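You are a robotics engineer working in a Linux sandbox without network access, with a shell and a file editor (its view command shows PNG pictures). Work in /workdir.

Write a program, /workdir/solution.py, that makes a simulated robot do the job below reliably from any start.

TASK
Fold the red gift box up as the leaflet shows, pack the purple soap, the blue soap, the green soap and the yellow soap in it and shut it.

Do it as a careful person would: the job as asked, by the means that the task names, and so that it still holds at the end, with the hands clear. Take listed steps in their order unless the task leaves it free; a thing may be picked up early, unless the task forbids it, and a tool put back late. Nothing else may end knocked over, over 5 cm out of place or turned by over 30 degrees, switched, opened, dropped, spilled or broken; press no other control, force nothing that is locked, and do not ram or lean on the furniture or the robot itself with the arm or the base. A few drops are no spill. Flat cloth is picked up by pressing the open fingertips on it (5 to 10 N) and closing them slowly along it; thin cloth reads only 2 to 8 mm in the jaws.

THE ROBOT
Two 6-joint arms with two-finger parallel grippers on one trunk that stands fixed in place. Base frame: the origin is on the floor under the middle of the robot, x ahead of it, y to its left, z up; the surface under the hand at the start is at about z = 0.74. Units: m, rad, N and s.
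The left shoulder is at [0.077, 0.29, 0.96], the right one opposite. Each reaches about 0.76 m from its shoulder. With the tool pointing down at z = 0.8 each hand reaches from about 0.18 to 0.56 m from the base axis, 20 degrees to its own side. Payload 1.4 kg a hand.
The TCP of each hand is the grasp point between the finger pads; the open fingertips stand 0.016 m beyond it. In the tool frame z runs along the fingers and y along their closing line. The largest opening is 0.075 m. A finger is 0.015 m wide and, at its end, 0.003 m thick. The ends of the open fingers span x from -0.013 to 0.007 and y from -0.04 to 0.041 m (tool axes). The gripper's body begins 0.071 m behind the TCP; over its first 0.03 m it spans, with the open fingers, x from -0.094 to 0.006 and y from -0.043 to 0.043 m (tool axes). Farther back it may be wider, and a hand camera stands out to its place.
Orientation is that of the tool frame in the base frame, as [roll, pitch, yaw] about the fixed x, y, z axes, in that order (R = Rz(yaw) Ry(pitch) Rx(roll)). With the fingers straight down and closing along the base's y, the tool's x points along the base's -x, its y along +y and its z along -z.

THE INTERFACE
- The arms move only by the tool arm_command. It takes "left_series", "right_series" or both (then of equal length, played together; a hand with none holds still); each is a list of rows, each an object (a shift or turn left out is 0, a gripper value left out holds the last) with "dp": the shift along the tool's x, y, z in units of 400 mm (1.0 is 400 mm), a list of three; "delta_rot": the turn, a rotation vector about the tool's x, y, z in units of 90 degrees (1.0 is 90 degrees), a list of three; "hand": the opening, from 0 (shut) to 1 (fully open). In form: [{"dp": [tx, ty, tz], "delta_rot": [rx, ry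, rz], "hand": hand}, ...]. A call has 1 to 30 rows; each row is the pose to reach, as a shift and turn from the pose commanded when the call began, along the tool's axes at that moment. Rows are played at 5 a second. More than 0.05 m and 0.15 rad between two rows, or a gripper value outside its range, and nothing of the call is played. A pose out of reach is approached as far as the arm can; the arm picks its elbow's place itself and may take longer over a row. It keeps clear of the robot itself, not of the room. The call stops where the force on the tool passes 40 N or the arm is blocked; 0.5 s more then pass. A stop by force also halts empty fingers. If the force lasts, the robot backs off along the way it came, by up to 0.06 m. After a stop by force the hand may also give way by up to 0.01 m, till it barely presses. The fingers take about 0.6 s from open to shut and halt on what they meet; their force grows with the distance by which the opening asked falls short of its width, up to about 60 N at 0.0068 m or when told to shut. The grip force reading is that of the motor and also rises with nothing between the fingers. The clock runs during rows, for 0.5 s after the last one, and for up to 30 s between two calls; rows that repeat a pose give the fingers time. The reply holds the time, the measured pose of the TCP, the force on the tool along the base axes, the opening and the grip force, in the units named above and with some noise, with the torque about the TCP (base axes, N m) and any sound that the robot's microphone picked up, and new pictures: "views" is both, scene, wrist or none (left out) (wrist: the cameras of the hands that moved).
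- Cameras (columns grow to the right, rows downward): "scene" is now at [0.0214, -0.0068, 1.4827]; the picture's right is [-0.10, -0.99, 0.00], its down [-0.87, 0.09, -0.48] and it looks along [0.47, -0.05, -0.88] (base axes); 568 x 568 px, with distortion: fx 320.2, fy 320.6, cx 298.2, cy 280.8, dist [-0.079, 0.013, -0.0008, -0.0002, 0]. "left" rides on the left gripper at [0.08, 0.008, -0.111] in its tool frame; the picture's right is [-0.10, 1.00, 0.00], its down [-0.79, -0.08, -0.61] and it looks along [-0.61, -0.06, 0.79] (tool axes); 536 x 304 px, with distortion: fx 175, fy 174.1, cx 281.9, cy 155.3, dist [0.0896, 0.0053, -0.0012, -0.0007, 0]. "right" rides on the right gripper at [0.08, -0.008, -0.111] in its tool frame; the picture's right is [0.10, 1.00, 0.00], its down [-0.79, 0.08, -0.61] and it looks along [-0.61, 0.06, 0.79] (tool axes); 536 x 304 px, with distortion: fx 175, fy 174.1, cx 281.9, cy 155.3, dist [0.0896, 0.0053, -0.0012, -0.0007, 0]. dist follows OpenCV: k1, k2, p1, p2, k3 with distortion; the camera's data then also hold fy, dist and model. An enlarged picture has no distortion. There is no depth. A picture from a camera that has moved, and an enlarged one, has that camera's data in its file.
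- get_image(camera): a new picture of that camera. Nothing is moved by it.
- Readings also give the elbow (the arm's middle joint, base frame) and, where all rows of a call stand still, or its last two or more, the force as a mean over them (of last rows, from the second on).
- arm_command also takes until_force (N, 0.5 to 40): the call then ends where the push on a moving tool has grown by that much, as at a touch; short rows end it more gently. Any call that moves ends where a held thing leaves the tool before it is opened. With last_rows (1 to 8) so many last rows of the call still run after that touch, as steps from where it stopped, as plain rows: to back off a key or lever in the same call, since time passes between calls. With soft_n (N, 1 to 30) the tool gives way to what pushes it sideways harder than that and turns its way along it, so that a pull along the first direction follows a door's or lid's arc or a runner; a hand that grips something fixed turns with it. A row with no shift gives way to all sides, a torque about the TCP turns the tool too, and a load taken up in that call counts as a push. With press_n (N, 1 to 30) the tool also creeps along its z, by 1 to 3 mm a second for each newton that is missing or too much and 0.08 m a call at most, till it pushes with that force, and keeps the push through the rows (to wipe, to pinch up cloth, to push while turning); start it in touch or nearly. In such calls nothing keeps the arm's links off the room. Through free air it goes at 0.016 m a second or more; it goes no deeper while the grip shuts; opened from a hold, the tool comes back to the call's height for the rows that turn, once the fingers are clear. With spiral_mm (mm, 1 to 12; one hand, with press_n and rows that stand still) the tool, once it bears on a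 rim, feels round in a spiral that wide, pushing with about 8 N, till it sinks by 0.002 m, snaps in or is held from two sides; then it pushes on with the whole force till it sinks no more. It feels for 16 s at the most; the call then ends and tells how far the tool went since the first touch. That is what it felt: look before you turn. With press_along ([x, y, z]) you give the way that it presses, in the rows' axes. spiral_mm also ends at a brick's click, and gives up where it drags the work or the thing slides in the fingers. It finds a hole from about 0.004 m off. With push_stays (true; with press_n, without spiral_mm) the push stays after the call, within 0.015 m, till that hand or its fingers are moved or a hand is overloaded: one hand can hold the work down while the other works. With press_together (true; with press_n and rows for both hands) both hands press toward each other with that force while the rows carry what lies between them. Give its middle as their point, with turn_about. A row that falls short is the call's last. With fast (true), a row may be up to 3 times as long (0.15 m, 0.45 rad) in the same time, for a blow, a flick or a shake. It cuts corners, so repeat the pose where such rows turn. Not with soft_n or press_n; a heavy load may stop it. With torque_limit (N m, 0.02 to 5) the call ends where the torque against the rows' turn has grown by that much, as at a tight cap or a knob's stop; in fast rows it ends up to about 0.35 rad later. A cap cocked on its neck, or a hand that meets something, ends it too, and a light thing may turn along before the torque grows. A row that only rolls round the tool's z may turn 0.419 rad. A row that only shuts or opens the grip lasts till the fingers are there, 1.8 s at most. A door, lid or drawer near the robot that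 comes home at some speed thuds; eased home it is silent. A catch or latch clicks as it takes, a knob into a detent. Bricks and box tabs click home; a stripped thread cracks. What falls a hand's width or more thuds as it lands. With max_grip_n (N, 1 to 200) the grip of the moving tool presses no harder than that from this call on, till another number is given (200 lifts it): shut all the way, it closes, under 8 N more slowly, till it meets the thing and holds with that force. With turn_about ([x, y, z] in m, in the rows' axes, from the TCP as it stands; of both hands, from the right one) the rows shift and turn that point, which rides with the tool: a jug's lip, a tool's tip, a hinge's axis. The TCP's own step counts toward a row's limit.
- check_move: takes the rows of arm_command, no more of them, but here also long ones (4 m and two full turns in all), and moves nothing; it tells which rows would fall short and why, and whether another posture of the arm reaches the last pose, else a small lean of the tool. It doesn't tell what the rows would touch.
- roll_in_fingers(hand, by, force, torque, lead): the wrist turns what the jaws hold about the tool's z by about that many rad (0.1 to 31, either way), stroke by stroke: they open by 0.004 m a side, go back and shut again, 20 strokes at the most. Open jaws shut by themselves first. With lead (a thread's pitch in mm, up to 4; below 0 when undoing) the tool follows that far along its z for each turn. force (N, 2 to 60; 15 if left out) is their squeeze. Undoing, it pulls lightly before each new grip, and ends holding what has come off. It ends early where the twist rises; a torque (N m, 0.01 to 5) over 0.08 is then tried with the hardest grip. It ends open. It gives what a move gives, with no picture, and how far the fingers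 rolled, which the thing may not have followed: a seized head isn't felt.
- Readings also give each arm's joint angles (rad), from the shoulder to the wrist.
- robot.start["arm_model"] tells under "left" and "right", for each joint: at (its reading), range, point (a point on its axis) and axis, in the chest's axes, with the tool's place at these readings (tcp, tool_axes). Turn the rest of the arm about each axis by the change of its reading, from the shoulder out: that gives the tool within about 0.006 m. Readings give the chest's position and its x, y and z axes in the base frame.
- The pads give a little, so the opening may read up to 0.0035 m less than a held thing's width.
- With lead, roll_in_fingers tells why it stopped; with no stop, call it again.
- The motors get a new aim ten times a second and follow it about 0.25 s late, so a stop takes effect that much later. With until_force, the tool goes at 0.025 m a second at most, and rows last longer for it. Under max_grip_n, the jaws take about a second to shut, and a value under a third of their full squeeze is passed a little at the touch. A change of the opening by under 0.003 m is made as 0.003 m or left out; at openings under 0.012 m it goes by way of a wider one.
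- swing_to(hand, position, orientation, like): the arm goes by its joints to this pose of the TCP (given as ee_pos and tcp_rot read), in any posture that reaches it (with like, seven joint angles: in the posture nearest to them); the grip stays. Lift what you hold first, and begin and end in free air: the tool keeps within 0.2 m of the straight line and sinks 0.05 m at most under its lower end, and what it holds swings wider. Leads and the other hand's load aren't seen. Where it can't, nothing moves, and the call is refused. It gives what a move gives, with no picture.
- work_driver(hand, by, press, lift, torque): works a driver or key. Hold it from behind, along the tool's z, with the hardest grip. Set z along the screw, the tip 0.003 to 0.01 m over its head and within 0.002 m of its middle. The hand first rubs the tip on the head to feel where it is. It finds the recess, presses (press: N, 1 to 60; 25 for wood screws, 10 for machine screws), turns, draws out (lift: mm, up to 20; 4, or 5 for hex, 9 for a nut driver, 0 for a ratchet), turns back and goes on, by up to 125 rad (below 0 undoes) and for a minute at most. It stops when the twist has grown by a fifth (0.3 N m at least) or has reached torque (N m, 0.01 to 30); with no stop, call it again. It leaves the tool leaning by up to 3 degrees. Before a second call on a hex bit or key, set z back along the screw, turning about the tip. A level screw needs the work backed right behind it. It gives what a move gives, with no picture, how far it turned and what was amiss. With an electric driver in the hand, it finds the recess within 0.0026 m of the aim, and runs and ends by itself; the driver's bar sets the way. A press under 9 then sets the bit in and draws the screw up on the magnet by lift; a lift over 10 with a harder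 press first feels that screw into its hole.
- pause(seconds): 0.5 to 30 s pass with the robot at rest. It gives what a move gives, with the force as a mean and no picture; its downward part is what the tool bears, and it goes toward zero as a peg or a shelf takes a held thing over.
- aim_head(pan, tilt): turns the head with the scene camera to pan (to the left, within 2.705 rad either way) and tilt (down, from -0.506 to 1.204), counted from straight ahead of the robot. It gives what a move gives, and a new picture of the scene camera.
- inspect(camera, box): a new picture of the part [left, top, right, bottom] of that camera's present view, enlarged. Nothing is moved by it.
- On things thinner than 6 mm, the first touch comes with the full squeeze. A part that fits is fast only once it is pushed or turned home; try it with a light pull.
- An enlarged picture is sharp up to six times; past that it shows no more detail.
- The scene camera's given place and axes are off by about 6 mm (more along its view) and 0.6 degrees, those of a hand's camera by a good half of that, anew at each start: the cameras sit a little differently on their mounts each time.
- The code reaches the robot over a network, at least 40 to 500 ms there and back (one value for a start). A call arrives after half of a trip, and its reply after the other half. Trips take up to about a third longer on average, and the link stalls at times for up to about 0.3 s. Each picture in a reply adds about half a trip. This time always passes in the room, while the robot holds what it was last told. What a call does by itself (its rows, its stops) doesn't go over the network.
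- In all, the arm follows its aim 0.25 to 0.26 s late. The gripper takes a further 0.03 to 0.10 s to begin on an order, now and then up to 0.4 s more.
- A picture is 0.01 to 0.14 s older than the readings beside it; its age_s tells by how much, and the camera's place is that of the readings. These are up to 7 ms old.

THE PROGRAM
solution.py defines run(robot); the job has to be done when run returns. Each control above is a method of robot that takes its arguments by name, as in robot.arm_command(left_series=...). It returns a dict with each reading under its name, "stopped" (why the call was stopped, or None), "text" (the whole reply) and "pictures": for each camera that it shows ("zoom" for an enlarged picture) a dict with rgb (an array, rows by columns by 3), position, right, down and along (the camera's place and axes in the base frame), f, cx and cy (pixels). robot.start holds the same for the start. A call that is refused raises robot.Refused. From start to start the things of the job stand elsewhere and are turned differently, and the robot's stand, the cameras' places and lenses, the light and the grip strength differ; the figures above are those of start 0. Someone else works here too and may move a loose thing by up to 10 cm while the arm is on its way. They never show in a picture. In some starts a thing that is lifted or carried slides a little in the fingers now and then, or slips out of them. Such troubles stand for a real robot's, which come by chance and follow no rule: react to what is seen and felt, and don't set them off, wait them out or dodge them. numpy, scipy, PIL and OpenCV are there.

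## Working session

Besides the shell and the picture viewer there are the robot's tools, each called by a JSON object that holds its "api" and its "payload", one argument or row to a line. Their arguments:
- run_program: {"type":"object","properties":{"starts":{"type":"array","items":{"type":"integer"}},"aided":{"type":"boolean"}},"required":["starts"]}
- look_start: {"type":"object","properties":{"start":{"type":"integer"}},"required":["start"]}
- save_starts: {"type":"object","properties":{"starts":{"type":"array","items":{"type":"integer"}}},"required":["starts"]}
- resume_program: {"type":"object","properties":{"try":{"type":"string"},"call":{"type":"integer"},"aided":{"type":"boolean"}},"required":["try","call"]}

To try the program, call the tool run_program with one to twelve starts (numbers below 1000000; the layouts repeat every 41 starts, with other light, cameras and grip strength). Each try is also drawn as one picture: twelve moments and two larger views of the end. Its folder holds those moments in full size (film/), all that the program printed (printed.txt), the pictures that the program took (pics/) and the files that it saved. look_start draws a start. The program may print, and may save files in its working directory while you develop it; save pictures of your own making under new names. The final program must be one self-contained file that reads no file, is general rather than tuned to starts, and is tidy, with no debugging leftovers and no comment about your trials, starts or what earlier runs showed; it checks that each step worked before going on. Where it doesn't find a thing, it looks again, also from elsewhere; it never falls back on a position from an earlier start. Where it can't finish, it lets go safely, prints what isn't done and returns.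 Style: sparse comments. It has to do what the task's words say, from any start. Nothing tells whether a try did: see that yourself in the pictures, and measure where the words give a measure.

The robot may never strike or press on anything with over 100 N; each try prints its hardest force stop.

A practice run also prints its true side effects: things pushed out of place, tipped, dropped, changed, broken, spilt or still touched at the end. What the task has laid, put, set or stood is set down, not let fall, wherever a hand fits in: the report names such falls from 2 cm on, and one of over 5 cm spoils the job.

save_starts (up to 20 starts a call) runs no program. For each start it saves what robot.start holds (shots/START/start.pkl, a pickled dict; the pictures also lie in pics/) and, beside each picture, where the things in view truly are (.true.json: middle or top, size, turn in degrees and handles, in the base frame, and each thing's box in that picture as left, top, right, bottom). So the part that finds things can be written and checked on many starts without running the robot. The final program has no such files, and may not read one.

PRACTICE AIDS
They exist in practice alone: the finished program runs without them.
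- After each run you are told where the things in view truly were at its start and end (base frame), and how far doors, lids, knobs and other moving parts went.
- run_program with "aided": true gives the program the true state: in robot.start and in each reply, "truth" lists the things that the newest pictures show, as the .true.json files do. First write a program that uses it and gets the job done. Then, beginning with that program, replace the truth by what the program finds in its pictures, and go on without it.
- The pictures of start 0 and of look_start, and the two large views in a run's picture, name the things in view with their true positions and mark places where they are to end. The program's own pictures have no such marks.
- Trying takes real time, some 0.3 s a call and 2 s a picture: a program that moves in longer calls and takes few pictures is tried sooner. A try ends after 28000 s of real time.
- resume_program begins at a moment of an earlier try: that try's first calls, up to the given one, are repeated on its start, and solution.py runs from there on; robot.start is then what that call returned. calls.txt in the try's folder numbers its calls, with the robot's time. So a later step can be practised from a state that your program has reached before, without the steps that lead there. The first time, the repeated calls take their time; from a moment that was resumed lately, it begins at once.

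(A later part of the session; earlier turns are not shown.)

```bash
cd /workdir && cat dev/harness.py dev/stub.py mk.py; cat runs/069_start26/log.txt
```

```text
import pickle,base64,time,traceback
np.set_printoptions(precision=3,suppress=True,linewidth=200)
NAMES={'right side':'side+','left side':'side-','right front ear':'front ear+','left front ear':'front ear-','right back ear':'back ear+','left back ear':'back ear-','front wall':'front','wall top':'rim','inner wall':'inner','back wall':'back','lid':'lid','right lid wing':'wing+','left lid wing':'wing-','lid flap':'flap'}
short=lambda n:n.replace('front ear','fe').replace('back ear','be')
LOGF=open('log.txt','w'); OBS=[]; BRIEF=[]; T_START=time.time()
def log(*a): print(*a,file=LOGF,flush=True)
def brief(s): BRIEF.append(s); log('##',s)
G=globals()
def hook(name,owner=None):
    def deco(f):
        old=getattr(owner,name) if owner else G.get(name)
        g=lambda *a,**k:f(old,*a,**k)
        if owner: setattr(owner,name,g)
        else: G[name]=g
    return deco
Rig.n=0; Rig.watch=None; Rig.truth=None
@hook('call',Rig)
def _(old,s,name,**k):
    r=old(s,name,**k); s.n+=1
    more=[l for l in r['text'].split('\n') if not l.startswith(('left_','right_','chest','head pan','clock')) and 'joints allow' not in l and not l.startswith('stops so far')]
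    if more and name=='arm_command':
        log('  !',s.n,' | '.join(more)[:260]); t=' '.join(more)
        BRIEF.append('!%d:'%s.n+('slip' if 'held thing' in t else 'reach' if 'out of reach' in t else 'stop' if r['stopped'] else t.replace('heard: ','')[:14]))
    if 'truth' in r and r.get('pictures'): s.truth=r['truth']
    return r
def true_box(s,prior):
    T={t['name'][13:] or 'box':t for t in s.truth if t['name'].startswith('red')}; A={NAMES[k]:v['now'] for k,v in T.items() if k in NAMES}; P=prior.T
    if 'box' in T: c=T['box']['centre']; P=lying(c[0],c[1],T['box']['yaw']*DEG)
    B=prior.but(A,P)
    if 'back' not in A and 'lid' in T:
        c=T['lid']['centre']; l=B.angles['lid']*DEG; y=apply(inv(P),c)[1]-0.0865
        B=B.but({'back':(np.arctan2(c[2]-0.7415,y)-np.arctan2(0.0816*np.sin(l),0.048+0.0816*np.cos(l)))/DEG})
    return B,set(A),T.get('box',{}).get('tilt',0)
def true_soaps(s): return [pose(t['centre'],turn([0,0,t['yaw']*DEG])) for t in s.truth if t['name']=='soap']
def fmt(B,names): return ','.join('%.0f'%B.angles[n] for n in names)
def keep(s,tag,pic,**more):
    OBS.append(dict(tag=tag,n=s.n,pic={**{k:v for k,v in pic.items() if k!='rgb'},'png':cv2.imencode('.png',pic['rgb'][:,:,::-1])[1].tobytes()},truth=s.truth,balls=s.balls(),
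        prior=s.box and (s.box.T,s.box.angles),soaps=dict(s.room.soaps),reply={k:v for k,v in s.reply.items() if k not in('pictures','truth')},arm={h:(s.arm[h].errors,s.arm[h].mount) for h in SIDE},**more))
def zoom_on(s,P):
    c=s.robot.start['pictures']['scene'] if not hasattr(s,'scene') else s.scene; v=View(c,camera_pose(c),np.ones(3)); u=v.project(P); lo,hi=u.min(0)-14,u.max(0)+14; half=max((hi-lo).max()/2,48); m=np.clip((lo+hi)/2,half,v.size-half)
    return s.call('inspect',camera='scene',box=[int(x) for x in(*(m-half),*(m+half))])['pictures']['zoom']
def state(s): return pickle.dumps({**{k:v for k,v in s.__dict__.items() if k not in('robot','reply','arm','room','box','truth','watch')},'arm':{h:s.arm[h].__dict__ for h in SIDE},'room':s.room.__dict__,'box':(s.box.T,s.box.angles)})
def checkpoint(s,tag):
    open(f'ck{s.n}.pkl','wb').write(state(s)); log('CK',s.n,tag,'t=%.0f clock=%.0f'%(time.time()-T_START,s.reply['clock'])); pickle.dump(OBS,open('obs.pkl','wb'))
def restore(s):
    d=pickle.loads(base64.b64decode(STATE))
    for h in SIDE: s.arm[h].__dict__.update(d['arm'][h])
    s.room.__dict__.update(d.pop('room')); s.box=Box(*d.pop('box')); d.pop('arm'); s.__dict__.update(d)
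def where_in(s,h):
    B=s.box.T; W=inv(B)@s.where(h); return (W[:3,3]*1000+[0,0,1.5])
@hook('play',Rig)
def _(old,s,paths,**k):
    if not s.watch: return old(s,paths,**k)
    job,hand,ways,place=s.watch[:4]; n=len(paths[hand]) if hand in paths else 0
    if not n or 'max_grip_n' not in k: return old(s,paths,**k)
    for i in range(0,n,CHUNK):
        ok=old(s,{h:p[i:i+CHUNK] for h,p in paths.items()},**k); s.watch[4]+=min(CHUNK,n-i); j=min(s.watch[4],len(job.work.boxes))-1
        e={h:place[:3,:3].T@(s.where(h)-place@p.poses[w,j])[:3,3]*1000 for h,p,w in((hand,job.work,ways[0]),(OTHER[hand],job.helper,ways[1]))}; t=''
        if WATCH and (CHUNK<30 or job.work.marks.get(j+1)!='table') and j<len(job.work.boxes)-1:
            picture_of(s,'scene')
            if s.truth: B,seen,tilt=true_box(s,s.box); t='true %s d %s tilt %s'%(fmt(B,job.moving),(place[:3,:3].T@(B.T-s.box.T)[:3,3]*1000).round()[:2],tilt)
        log('    ',s.n,j,job.work.marks.get(j+1,''),'plan',fmt(job.work.boxes[j],job.moving),t,'e',e[hand].round(),e[OTHER[hand]].round(),'F',(place[:3,:3].T@s.reply[hand+'_force']).round(),(place[:3,:3].T@s.reply[OTHER[hand]+'_force']).round())
        if not ok: s.watch=None; return False
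    return True
@hook('perform')
def _(old,s,job,h,a,b):
    checkpoint(s,'before '+job.moving[0]); z=job.work.poses[a,len(job.work.boxes)//3]; p=job.helper.poses[b,8]
    log('  job',job.moving[0],h,'z',z[:3,2].round(2),'x',z[:3,0].round(1),'p',(z[:2,3]*1e3).round(),'| pin',(p[:2,3]*1e3).round(),p[:3,2].round(2),'from',fmt(s.box,job.moving))
    BRIEF.append(short(job.moving[-1] if len(job.moving)==1 else {3:job.moving[0],5:'roll'}[len(job.moving)] if 'lid' not in job.after or job.after['lid']<60 else 'lid')+h[0].upper())
    s.watch=[job,h,(a,b),s.box.place,1]; old(s,job,h,a,b); s.watch=None
def edge_xy(s,T): return '%.0f,%.0f,%.0f'%(*(apply(inv(s.room.edge),T[:3,3])[:2]*1e3),wrap(np.arctan2(T[1,0],T[0,0])-np.arctan2(s.room.edge[1,0],s.room.edge[0,0])-np.pi)/DEG)
for _name in('tow_box','drag_blank'):
    @hook(_name)
    def _(old,s,goal,_name=_name): checkpoint(s,_name); log('  ',_name,edge_xy(s,s.box.T),'->',edge_xy(s,goal)); BRIEF.append(_name[:3]); old(s,goal)
@hook('carry')
def _(old,s,n,h,f,w,l,g):
    checkpoint(s,'carry'); log('  carry',n,h,edge_xy(s,s.room.soaps[n]),'->',edge_xy(s,g),'leans %.0f %.0f tip %.0f'%(lean_of(f),lean_of(l),np.arccos(min(1,g[2,2]))/DEG)); old(s,n,h,f,w,l,g)
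    d=gap(g,s.room.soaps[n]); brief('%s%s(%.0f)'%('PK' if in_tray(s.box,g) else 'pk',h[0].upper(),np.linalg.norm(d[:2])*1e3)); log('     off',(g[:3,:3].T@d[:3]*1e3).round(),'%.0f'%(wrap(d[5],np.pi)/DEG))
@hook('draw_nearer')
def _(old,s,n):
    T=s.room.soaps[n]; r=old(s,n)
    if r: brief('draw(%.0f)'%(np.linalg.norm(gap(T,s.room.soaps[n])[:2])*1e3))
    return r
@hook('plan_places')
def _(old,s,jobs):
    if not hasattr(s,'plan'): s.plan=old(s,jobs)
    log('plan',[(short(n),edge_xy(s,P@HOME)) for n,P in s.plan[0].items()]); return s.plan
def run(robot):
    if STATE:
        for h in(*SIDE,'scene'): robot.start.setdefault('pictures',{}).setdefault(h,dict(position=[0,0,0],right=[1,0,0],down=[0,1,0],along=[0,0,1]))
    s=Rig(robot)
    if STATE: restore(s); G['survey']=G['calibrate']=lambda s:None
    try: MAIN(s); brief('DONE')
    except (Failed,robot.Refused) as e: brief('FAILED %s'%e); log(traceback.format_exc())
    except Exception: brief('ERROR '+traceback.format_exc()[-700:])
    pickle.dump(OBS,open('obs.pkl','wb')); print(' '.join(BRIEF),'| n=%d clock=%.0f t=%.0f'%(s.n,s.reply['clock'],time.time()-T_START))
CHUNK=30; WATCH=True; MAIN=lambda s:do_the_job(s)
def survey(s):
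    st=s.robot.start; s.truth=st['truth']; s.box=true_box(s,Box(HOME))[0]; s.white={c:View(p,None).white for c,p in st['pictures'].items()}; s.scene=st['pictures']['scene']
    T,edge,y=min(LAYS,key=lambda l:np.abs(l[0]-s.box.T).sum()); s.room.edge=edge
    s.room.fixtures=[(edge@pose([0.343,y,0],turn([0,34*DEG,0]))@pose([0.1,0,0.165]),np.array([0.1,0.21,0.165])),(edge@pose([0.63,0,0]),np.array([0.1,2,2]))]
    keep(s,'start',s.scene); s.room.soaps=dict(enumerate(true_soaps(s))); s.stand_aside(); keep(s,'survey',picture_of(s,'scene')); s.room.soaps=dict(enumerate(true_soaps(s)))
    keep(s,'blank',zoom_on(s,s.box.corners())); keep(s,'soaps',zoom_on(s,np.concatenate([soap_points(T) for T in s.room.soaps.values()]))); log('soaps',len(s.room.soaps))
def see_box(s,names=()):
    pic=zoom_on(s,s.box.corners()); keep(s,'box',pic,names=list(names)); B,seen,tilt=true_box(s,s.box); d=gap(s.box.T,B.T); s.box=B
    log('  box',s.n,edge_xy(s,B.T),'moved',(B.T[:3,:3].T@d[:3]*1e3).round()[:2],'%.1f'%(d[5]/DEG),'tilt',tilt,' '.join('%s %.0f%s'%(short(n),B.angles[n],'?'*(n not in seen)) for n in CREASES if abs(B.angles[n])>0.6))
    if names: BRIEF[-1]+='='+fmt(B,names[:3])
def see_soaps(s):
    picture_of(s,'scene'); now=true_soaps(s); free=dict(s.room.soaps)
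    while now and free:
        _,n,k=min((np.linalg.norm(T[:2,3]-U[:2,3]),n,k) for n,T in free.items() for k,U in enumerate(now)); s.room.soaps[n]=now.pop(k); del free[n]
    keep(s,'soaps',zoom_on(s,np.concatenate([soap_points(T) for T in s.room.soaps.values()])))
def box_still_there(s,h):
    keep(s,'ready',picture_of(s,h),hand=h); B=true_box(s,s.box)[0]; d=gap(s.box.T,B.T)
    if np.linalg.norm(d[:2])>0.004: brief('boxmoved%.0f'%(np.linalg.norm(d[:2])*1e3)); return False
    return True
def soap_still_there(s,n,h):
    keep(s,'hover',picture_of(s,h),hand=h,name=n); d=min([np.linalg.norm(T[:2,3]-s.room.soaps[n][:2,3]) for T in true_soaps(s)]+[1])
    if d>0.004: brief('soapmoved%.0f'%(d*1e3))
    return d<=0.004
@hook('calibrate')
def _(old,s):
    old(s)
    for h,a in s.arm.items(): log('cal',h,len(a.views),(a.errors[:6]/DEG).round(1),(a.errors[6:9]*1e3).round(1),(a.errors[12:]*1e3).round(1),'res',[round(1e3*np.linalg.norm((a.camera(r)@inv(a.mount)-v@inv(a.mount))[:3,3]),1) for r,v in a.views])
    brief('cal%d/%d'%tuple(len(a.views) for a in s.arm.values()))
# mk.py [aided] [EXTRA.py] [RUN:CALL]   -> solution.py with the dev harness
import sys,glob,base64,pickle,py_compile,numpy as np
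A=sys.argv[1:]; src=''.join(open(f).read().rstrip()+'\n\n\n' for f in sorted(glob.glob('/workdir/src/[a-w]_*.py')))
if A==['final']: out=src.rstrip()+'\n'
else:
    ck=[a for a in A if ':' in a]; st=None
    if ck: run,n=ck[0].split(':'); st=base64.b64encode(open(glob.glob(f'/workdir/runs/{run}_*/ck{n}.pkl')[0],'rb').read()).decode()
    out=src+f'STATE={st!r}\n'+open('/workdir/dev/harness.py').read()
    if 'aided' in A:
        L=pickle.load(open('/workdir/dev/lay.pkl','rb')); L=[(l['T'].tolist(),l['edge'].tolist(),float((np.linalg.inv(l['edge'])@l['leaflet'])[1,3])) for l in L.values()]
        out+=f'LAYS=[(np.array(a),np.array(b),c) for a,b,c in {L!r}]\n'+open('/workdir/dev/stub.py').read()
    for a in A:
        if a.endswith('.py'): out+=open(a).read()
open('/workdir/solution.py','w').write(out); py_compile.compile('/workdir/solution.py',doraise=True); print(len(out.split('\n')),'lines')
soaps 4
cal left 7 [ 0.3 -0.2  0.9  1.2  2.7 -2. ] [-0.8 -3.8 -2.1] [ 9.4 -6.7  0.1] res [np.float64(1.7), np.float64(1.2), np.float64(1.2), np.float64(1.8), np.float64(1.1), np.float64(0.4), np.float64(0.8)]
cal right 7 [-0.9 -0.1  0.4 -2.  -0.4  0.4] [ 0.7 -1.7 -0.1] [-10.8   2.4   0.3] res [np.float64(1.7), np.float64(1.0), np.float64(1.0), np.float64(1.6), np.float64(1.5), np.float64(0.6), np.float64(2.7)]
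## cal7/7
plan [('side-', '145,168,-11'), ('side+', '170,168,0'), ('fe+', '170,168,0'), ('fe-', '170,168,0'), ('front', '170,168,0'), ('inner', '170,168,0'), ('be+', '170,168,0'), ('be-', '170,168,0'), ('wing+', '170,168,0'), ('wing-', '170,168,0'), ('flap', '170,168,0'), ('back', '170,168,0'), ('lid', '170,168,0')]
CK 39 before side- t=89 clock=76
  job side- left z [ 0.14  0.   -0.99] x [0. 1. 0.] p [-114.    0.] | pin [ 1. 24.] [-0.14 -0.78 -0.61] from 0
     43 5 table plan 0  e [ 1. -1.  1.] [  3.   9. -11.] F [2. 0. 7.] [-0. -1. 20.]
     45 14 deepest plan 27 true 21 d [-1. -1.] tilt 0 e [ 4. -0. -5.] [ -0.  10. -11.] F [-13.  -0.  -2.] [ 6.  1. 23.]
     46 21 table plan 10  e [ 1. -1.  1.] [  3.   9. -12.] F [ 3. -0.  9.] [ 1.  1. 20.]
     48 40 deepest plan 157 true 139 d [ 1. -1.] tilt 0 e [-9. -0. -0.] [  5.   9. -12.] F [-2. -1. 11.] [ 1. -1. 21.]
     49 51  plan 86  e [-0.  1. -2.] [ 1.  2. -1.] F [-0.  0. -1.] [-1. -1.  1.]
  box 52 144,169,-10 moved [ 1. -1.] 1.0 tilt 0 side- 86? fe- -1
CK 52 tow_box t=147 clock=129
   tow_box 144,169,-10 -> 170,168,0
  box 57 165,167,-1 moved [5. 1.] -1.0 tilt 0 side- 86? fe- -1?
CK 57 before side+ t=167 clock=144
  job side+ right z [-0.05 -0.64 -0.76] x [-0.   0.8 -0.6] p [114.  35.] | pin [-11.  11.] [ 0.38  0.45 -0.81] from 0
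     61 5 table plan 0  e [3. 3. 3.] [-2. -4. -6.] F [ 1. 11. 21.] [ 3.  1. 22.]
     63 14 deepest plan 27 true 17 d [ 0. -2.] tilt 0 e [-7.  4. -1.] [ 4. -6. -7.] F [10.  2. -6.] [-5.  1. 19.]
     64 21 table plan 10  e [2. 3. 3.] [-1. -5. -6.] F [ 1.  8. 23.] [ 0. -1. 22.]
  ! 65 stopped in row 9 (left hand): the force on the tool passed its limit at 40 N (the readings are from after the stop); the commanded pose is now the measured one
     66 40 deepest plan 157 true 3 d [-1. -0.] tilt 0 e [70.  4. -2.] [ 6. -1. -1.] F [-0. -0.  1.] [-0.  1.  2.]
  box 71 166,168,2 moved [-1. -1.] 3.0 tilt 0 side- 86? fe- -1?
CK 71 before side+ t=206 clock=178
  job side+ right z [-0.12 -0.5  -0.86] x [-0.1  0.9 -0.5] p [114.  35.] | pin [-11.  11.] [ 0.38  0.45 -0.81] from 0
     75 5 table plan 0  e [-5.  1.  4.] [-2. -6. -7.] F [ 2.  5. 22.] [-1. -0. 25.]
     77 14 deepest plan 27 true 22 d [-1.  0.] tilt 0 e [-8.  1.  1.] [ 3. -7. -7.] F [13.  1. -2.] [-5. -2. 23.]
     78 21 table plan 10  e [-4.  2.  4.] [-2. -6. -6.] F [ 2.  7. 20.] [-2. -3. 23.]
     80 40 deepest plan 157 true 145 d [-2.  0.] tilt 0 e [1. 2. 8.] [-3. -6. -6.] F [ 3.  3. 21.] [-1. -1. 23.]
     81 51  plan 86  e [-4. -1.  3.] [ 0. -3. -5.] F [-1.  1. -1.] [-2.  0. -2.]
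  box 84 167,167,2 moved [-1.  1.] 0.0 tilt 0 side+ 86? fe+ -10 side- 86? fe- -1?
CK 84 tow_box t=254 clock=214
   tow_box 167,167,2 -> 170,167,-11
  box 89 171,165,-11 moved [-1.  2.] 0.2 tilt 0 side+ 78 fe+ -10 side- 86? fe- -1
CK 89 before front ear+ t=278 clock=234
  job front ear+ left z [-0.45  0.29 -0.84] x [0.3 0.9 0.2] p [  76. -123.] | pin [41. 34.] [ 0.05 -0.21 -0.98] from -10
     93 27  plan 79  e [-1. -5. -2.] [-4. -2.  2.] F [1. 0. 1.] [-1. -0. -2.]
  box 96 171,165,-11 moved [0. 0.] 0.0 tilt 0 side+ 72 fe+ 71 side- 86? fe- -1?
CK 96 before front ear- t=307 clock=261
  job front ear- left z [-0.12  0.66 -0.74] x [ 0.6 -0.5 -0.6] p [ -67. -120.] | pin [19. 32.] [-0.16 -0.25 -0.96] from -1
     100 27  plan 83  e [-2. -3. -3.] [-4. -1.  1.] F [1. 0. 0.] [-1.  1. -2.]
  box 103 171,165,-11 moved [0. 0.] 0.0 tilt 0 side+ 72 fe+ 71 side- 86? fe- 62
CK 103 before front ear- t=341 clock=289
  job front ear- left z [-0.39  0.16 -0.91] x [ 0.7  0.7 -0.2] p [-50. -98.] | pin [ 9. 23.] [-0.16 -0.21 -0.96] from 62
     107 27  plan 109  e [ 1. -3. -5.] [-6. -2.  2.] F [ 1.  1. -2.] [ 1.  3. -1.]
  box 110 171,165,-11 moved [0. 0.] 0.0 tilt 0 side+ 72 fe+ 71 side- 86? fe- 68
CK 110 before front t=372 clock=314
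  job front left z [ 0.    0.26 -0.97] x [1. 0. 0.] p [   0. -153.] | pin [14. 69.] [ 0.06 -0.38 -0.92] from 0,-0,-0
     114 5 table plan 0,0,0  e [-3. -8.  1.] [-7.  9. -6.] F [2. 1. 7.] [ 1.  1. 21.]
     116 13 deepest plan 12,13,10 true 12,9,8 d [0. 0.] tilt 0 e [-2. -2. -2.] [-5.  8. -6.] F [-1. -6. -0.] [-1.  1. 21.]
     117 20 table plan 2,2,2  e [-2. -7.  0.] [-5.  8. -6.] F [-4. -2. 11.] [ 0. -0. 21.]
     119 34 deepest plan 82,38,10 true 1,8,-1 d [-0.  1.] tilt 0 e [-2.  5. -8.] [-4.  8. -6.] F [-2. -1. -0.] [ 1.  1. 22.]
     120 42  plan 41,33,12  e [-2. -2. -5.] [-4. -1.  2.] F [-0.  0. -1.] [-1. -0. -1.]
  box 123 171,165,-11 moved [0. 0.] 0.0 tilt 0 front 1 rim 8 inner -1 side+ 72 fe+ 71 be+ -10 side- 86? fe- 68
CK 123 before front t=410 clock=343
  job front left z [ 0.    0.26 -0.97] x [1. 0. 0.] p [   0. -159.] | pin [-20.  61.] [-0.04 -0.13 -0.99] from 1,8,-1
     127 5 table plan 1,8,-1  e [-2. -8.  0.] [-4.  7. -4.] F [2. 0. 6.] [ 0.  1. 22.]
     129 19 deepest plan 82,38,10 true 71,52,13 d [-0.  1.] tilt 0 e [-2. -1. -5.] [-4.  8. -4.] F [ 3. -2.  3.] [ 0. -1. 21.]
     130 27  plan 40,34,11  e [ 3. -3. -6.] [-5. -2.  3.] F [-1. -0. -1.] [-0. -0. -2.]
  box 133 171,164,-11 moved [-0.  1.] 0.0 tilt 0 front 35 rim 25 inner 2 side+ 70 fe+ 71 be+ -10 side- 86? fe- 68
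CK 133 before front t=444 clock=367
  job front left z [ 0.  0. -1.] x [1. 0. 0.] p [  0. -73.] | pin [23. 48.] [-0.04 -0.13 -0.99] from 35,25,2
  ! 137 stopped in row 15 (left hand): the force on the tool passed its limit at 52 N (the readings are from after the stop); the commanded pose is now the measured one
     138 13 rolled plan 90,90,76 true 92,55,36 d [0. 0.] tilt 0 e [-0.  7. 33.] [-3.  2.  1.] F [-4. -2. 20.] [1. 1. 3.]
  box 143 171,164,-11 moved [0. 0.] 0.0 tilt 0 front 48 rim 28 inner 18 side+ 77 fe+ 76 be+ -10 side- 86? fe- 74
CK 143 before front t=473 clock=392
  job front left z [ 0.  0. -1.] x [1. 0. 0.] p [  0. -73.] | pin [-23.  69.] [-0.01 -0.07 -1.  ] from 48,28,18
  ! 147 stopped in row 11 (left hand): the force on the tool passed its limit at 46 N (the readings are from after the stop); the commanded pose is now the measured one
     148 13 rolled plan 90,90,76 true 91,52,42 d [0. 0.] tilt 0 e [ 6.  3. 35.] [2. 4. 0.] F [-3. -0.  6.] [-3. -2.  7.]
  box 153 171,164,-11 moved [0. 0.] 0.0 tilt 0 front 50 rim 28 inner 20 side+ 77 fe+ 77 be+ -10 side- 86? fe- 74
CK 153 before front t=503 clock=415
  job front left z [ 0.  0. -1.] x [1. 0. 0.] p [  0. -73.] | pin [-23.  69.] [-0.01 -0.07 -1.  ] from 50,28,20
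  ! 157 stopped in row 13 (left hand): the held thing left the tool; the commanded pose is now the measured one
     159 13 rolled plan 90,90,76 true 90,77,89 d [0. 0.] tilt 0 e [ 3. -1.  2.] [ 3.  8. -5.] F [-1. -1.  9.] [ 1.  3. 26.]
     161 24 latch plan 90,90,90 true 89,73,98 d [0. 0.] tilt 0 e [3. 1. 1.] [ 3.  8. -5.] F [ 0.  0. 15.] [-1.  1. 28.]
     162 31  plan 90,90,90  e [-0.  2. -3.] [ 1.  4. -6.] F [-1.  1. -1.] [-5. -6. -1.]
  box 165 171,164,-11 moved [0. 0.] 0.0 tilt 0 front 50 rim 42 inner 55 side+ 77 fe+ 77 be+ -10 side- 89? fe- 75
CK 165 before front t=545 clock=443
  job front left z [ 0.  0. -1.] x [1. 0. 0.] p [  0. -73.] | pin [57. 65.] [ 0.01 -0.28 -0.96] from 50,42,55
  ! 169 stopped in row 13 (left hand): the held thing left the tool; the commanded pose is now the measured one
     171 13 rolled plan 90,90,76 true -0,73,76 d [-0.  2.] tilt 0 e [ -3. -22.   2.] [ 5. 13. -8.] F [  3. -10.   5.] [-0.  2. 27.]
     173 24 latch plan 90,90,90 true 20,42,55 d [-0.  2.] tilt 0 e [-3.  9. -5.] [ 5. 13. -8.] F [1. 0. 1.] [-0.  1. 26.]
     174 31  plan 90,90,90  e [ 1.  6. -1.] [ 2.  5. -7.] F [ 0. -0. -1.] [-0. -1. -2.]
  box 177 171,162,-12 moved [-0.  2.] -1.0 tilt 0 front 19 rim 40 inner 53 side+ 76 fe+ 71 be+ -10 side- 89? fe- 69
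## FAILED the inner does not stay folded
Traceback (most recent call last):
  File "solution.py", line 1903, in run
    try: MAIN(s); brief('DONE')
         ~~~~^^^
  File "solution.py", line 1907, in <lambda>
    CHUNK=30; WATCH=True; MAIN=lambda s:do_the_job(s)
                                        ~~~~~~~~~~^^^
  File "solution.py", line 1794, in do_the_job
    fold(rig, list(places)[:-1], jobs, places)
    ~~~~^^^^^^^^^^^^^^^^^^^^^^^^^^^^^^^^^^^^^^
  File "solution.py", line 1780, in fold
    raise Failed(f"the {name} does not stay folded")
<run_path>.Failed: the inner does not stay folded
```

```bash
cd /workdir && cat runs/069_start1/log.txt | cut -c1-260; cat runs/069_start26/calls.txt | head -70 | tr '\n' ';'
```

```text
soaps 4
cal left 7 [ 0.4 -0.1 -0.1 -3.9  1.  -3. ] [-0.3 -2.8  0.5] [-14.8  -0.4   0.5] res [np.float64(1.4), np.float64(0.7), np.float64(2.2), np.float64(1.6), np.float64(1.0), np.float64(0.7), np.float64(0.6)]
cal right 6 [-1.1  0.4 -0.7 -2.1 -2.4 -1.5] [-0.6  1.5  4.3] [-12.5  -2.8   2.2] res [np.float64(4.0), np.float64(0.8), np.float64(3.1), np.float64(1.2), np.float64(1.6), np.float64(2.3)]
## cal7/6
plan [('side+', '181,167,-9'), ('side-', '145,122,0'), ('fe+', '145,122,0'), ('fe-', '145,122,0'), ('front', '145,122,0'), ('inner', '145,122,0'), ('be-', '145,122,0'), ('be+', '170,347,0'), ('wing+', '170,347,0'), ('wing-', '170,347,0'), ('flap', '170,347,0')
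CK 39 carry t=99 clock=77
  carry 2 left 133,389,-9 -> 45,483,105 leans 7 7 tip 0
## pkL(2)
     off [ 2. -0. -0.] 0
CK 48 carry t=140 clock=118
  carry 3 left 146,482,41 -> 45,583,15 leans 14 14 tip 0
## pkL(2)
     off [ 0.  2. -0.] 1
CK 57 carry t=161 clock=138
  carry 1 left 271,419,-32 -> 45,658,15 leans 49 49 tip 0
## pkL(2)
     off [ 1.  2. -0.] 0
CK 66 before side+ t=190 clock=161
  job side+ left z [-0.26  0.   -0.97] x [0. 1. 0.] p [114.   0.] | pin [-49.  -9.] [ 0.32 -0.01 -0.95] from 0
     70 5 table plan 0  e [ 4. -1.  1.] [-3. -1. -5.] F [ 5. -2. 16.] [ 1.  2. 21.]
     72 14 deepest plan 27 true 0 d [-2.  3.] tilt 0 e [-65.  -6.  30.] [-0. -1. -4.] F [-0. -0. -1.] [-3.  1. 20.]
     73 21 table plan 10  e [4. 0. 1.] [-3. -1. -5.] F [ 0. -4. 15.] [-1. -2. 21.]
     75 40 deepest plan 157 true 0 d [-3.  3.] tilt 0 e [  6.  -6. -13.] [-3. -2. -5.] F [ 3. -0.  1.] [ 1.  1. 20.]
     76 51  plan 86  e [-1. -0. -2.] [-0. -1. -2.] F [ 1.  1. -1.] [-2. -3. -2.]
  box 79 183,163,-8 moved [-3.  3.] 1.0 tilt 0 
CK 79 before side+ t=229 clock=194
  job side+ left z [-0.25  0.17 -0.95] x [0.  1.  0.2] p [115.   0.] | pin [-70.  16.] [ 0.09  0.04 -1.  ] from 0
     83 5 table plan 0  e [ 3. -2.  1.] [-2. -1. -3.] F [ 1. -1. 11.] [ 1.  3. 21.]
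     85 14 deepest plan 27 true 0 d [-1. -0.] tilt 0 e [-58. -10.  23.] [ 2. -1. -3.] F [-1. -0. -1.] [-6. -1. 20.]
     86 21 table plan 10  e [ 3. -1. -0.] [-1. -1. -3.] F [ 2. -2. 15.] [ 1. -0. 22.]
  ! 87 stopped in row 10 (right hand): the force on the tool passed its limit at 40 N (the readings are from after the stop); the commanded pose is now the measured one
     88 40 deepest plan 157 true 0 d [-5. -1.] tilt 0 e [70. -2. -2.] [-2.  1. -1.] F [-3. -1. -1.] [0. 3. 3.]
  box 93 188,164,-9 moved [-5. -1.] -1.0 tilt 0 
CK 93 drag_blank t=268 clock=224
   drag_blank 188,164,-9 -> 181,167,-9
  box 97 182,167,-9 moved [-1. -0.] 0.0 tilt 0 
CK 97 before side+ t=280 clock=234
  job side+ left z [-0.26  0.   -0.97] x [0. 1. 0.] p [114.   0.] | pin [-49.  -9.] [ 0.32 -0.01 -0.95] from 0
     101 5 table plan 0  e [-2.  2.  2.] [ 1. -2. -5.] F [-0. -0. 11.] [ 1.  1. 23.]
     103 14 deepest plan 27 true 2 d [-1.  1.] tilt 0 e [-66.  -3.  33.] [ 3. -2. -5.] F [-1. -0.  0.] [-7.  0. 24.]
     104 21 table plan 10  e [-2.  1.  1.] [ 1. -3. -5.] F [ 2. -2. 14.] [-1. -1. 22.]
     106 40 deepest plan 157 true 60 d [-2.  0.] tilt 0 e [ 1. -6. -9.] [ 0. -3. -5.] F [6. 1. 1.] [-1.  0. 23.]
     107 51  plan 86  e [-4. -0.  1.] [ 4. -0. -1.] F [ 0.  1. -1.] [-2. -0. -2.]
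  box 110 184,165,-9 moved [-2.  1.] 0.0 tilt 0 side+ 60
CK 110 before side+ t=326 clock=266
  job side+ left z [-0.24  0.   -0.97] x [0. 1. 0.] p [87.  0.] | pin [-49.  -9.] [ 0.32 -0.01 -0.95] from 60
     115 21 deepest plan 157 true 62 d [-18.  -4.] tilt 0 e [-0. -6. -8.] [ 0. -1. -5.] F [7. 1. 1.] [ 1.  0. 21.]
     116 32  plan 95  e [-5. -1.  3.] [ 3. -0. -2.] F [-0. -1. -1.] [-2. -4. -1.]
  box 119 202,167,-6 moved [-18.  -3.] 3.0 tilt 0 side+ 59
## FAILED the side+ does not stay folded
Traceback (most recent call last):
  File "solution.py", line 1903, in run
    try: MAIN(s); brief('DONE')
         ~~~~^^^
  File "solution.py", line 1907, in <lambda>
    CHUNK=30; WATCH=True; MAIN=lambda s:do_the_job(s)
                                        ~~~~~~~~~~^^^
  File "solution.py", line 1794, in do_the_job
    fold(rig, list(places)[:-1], jobs, places)
    ~~~~^^^^^^^^^^^^^^^^^^^^^^^^^^^^^^^^^^^^^^
  File "solution.py", line 1780, in fold
    raise Failed(f"the {name} does not stay folded")
<run_path>.Failed: the side+ does not stay folded

1 2.2 s arm_command;2 5.3 s arm_command;3 5.8 s get_image;4 6.4 s inspect;5 7.1 s inspect;6 9.8 s arm_command;7 10.2 s get_image;8 15.3 s arm_command;9 15.7 s get_image;10 18.2 s arm_command;11 18.7 s get_image;12 21.3 s arm_command;13 21.7 s get_image;14 24.4 s arm_command;15 24.8 s get_image;16 30.0 s arm_command;17 30.4 s get_image;18 34.0 s arm_command;19 34.5 s get_image;20 37.8 s arm_command;21 38.2 s get_image;22 41.1 s arm_command;23 44.1 s arm_command;24 44.5 s get_image;25 47.5 s arm_command;26 48.0 s get_image;27 51.1 s arm_command;28 51.5 s get_image;29 54.4 s arm_command;30 54.8 s get_image;31 58.4 s arm_command;32 58.9 s get_image;33 62.7 s arm_command;34 63.2 s get_image;35 65.5 s arm_command;36 65.9 s get_image;37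 68.9 s arm_command;38 69.3 s get_image;39 76.0 s arm_command;40 96.5 s arm_command;41 101.1 s arm_command;42 101.5 s get_image;43 104.1 s arm_command;44 107.0 s arm_command;45 107.5 s get_image;46 110.2 s arm_command;47 115.2 s arm_command;48 115.7 s get_image;49 119.5 s arm_command;50 123.1 s arm_command;51 128.9 s arm_command;52 129.3 s inspect;53 134.2 s arm_command;54 134.6 s get_image;55 140.0 s arm_command;56 144.0 s arm_command;57 144.4 s inspect;58 149.1 s arm_command;59 153.5 s arm_command;60 153.9 s get_image;61 156.1 s arm_command;62 158.8 s arm_command;63 159.2 s get_image;64 162.0 s arm_command;65 164.8 s arm_command;66 165.2 s get_image;67 167.7 s arm_command;68 169.9 s arm_command;69 174.1 s arm_command;70 178.1 s arm_command;
```

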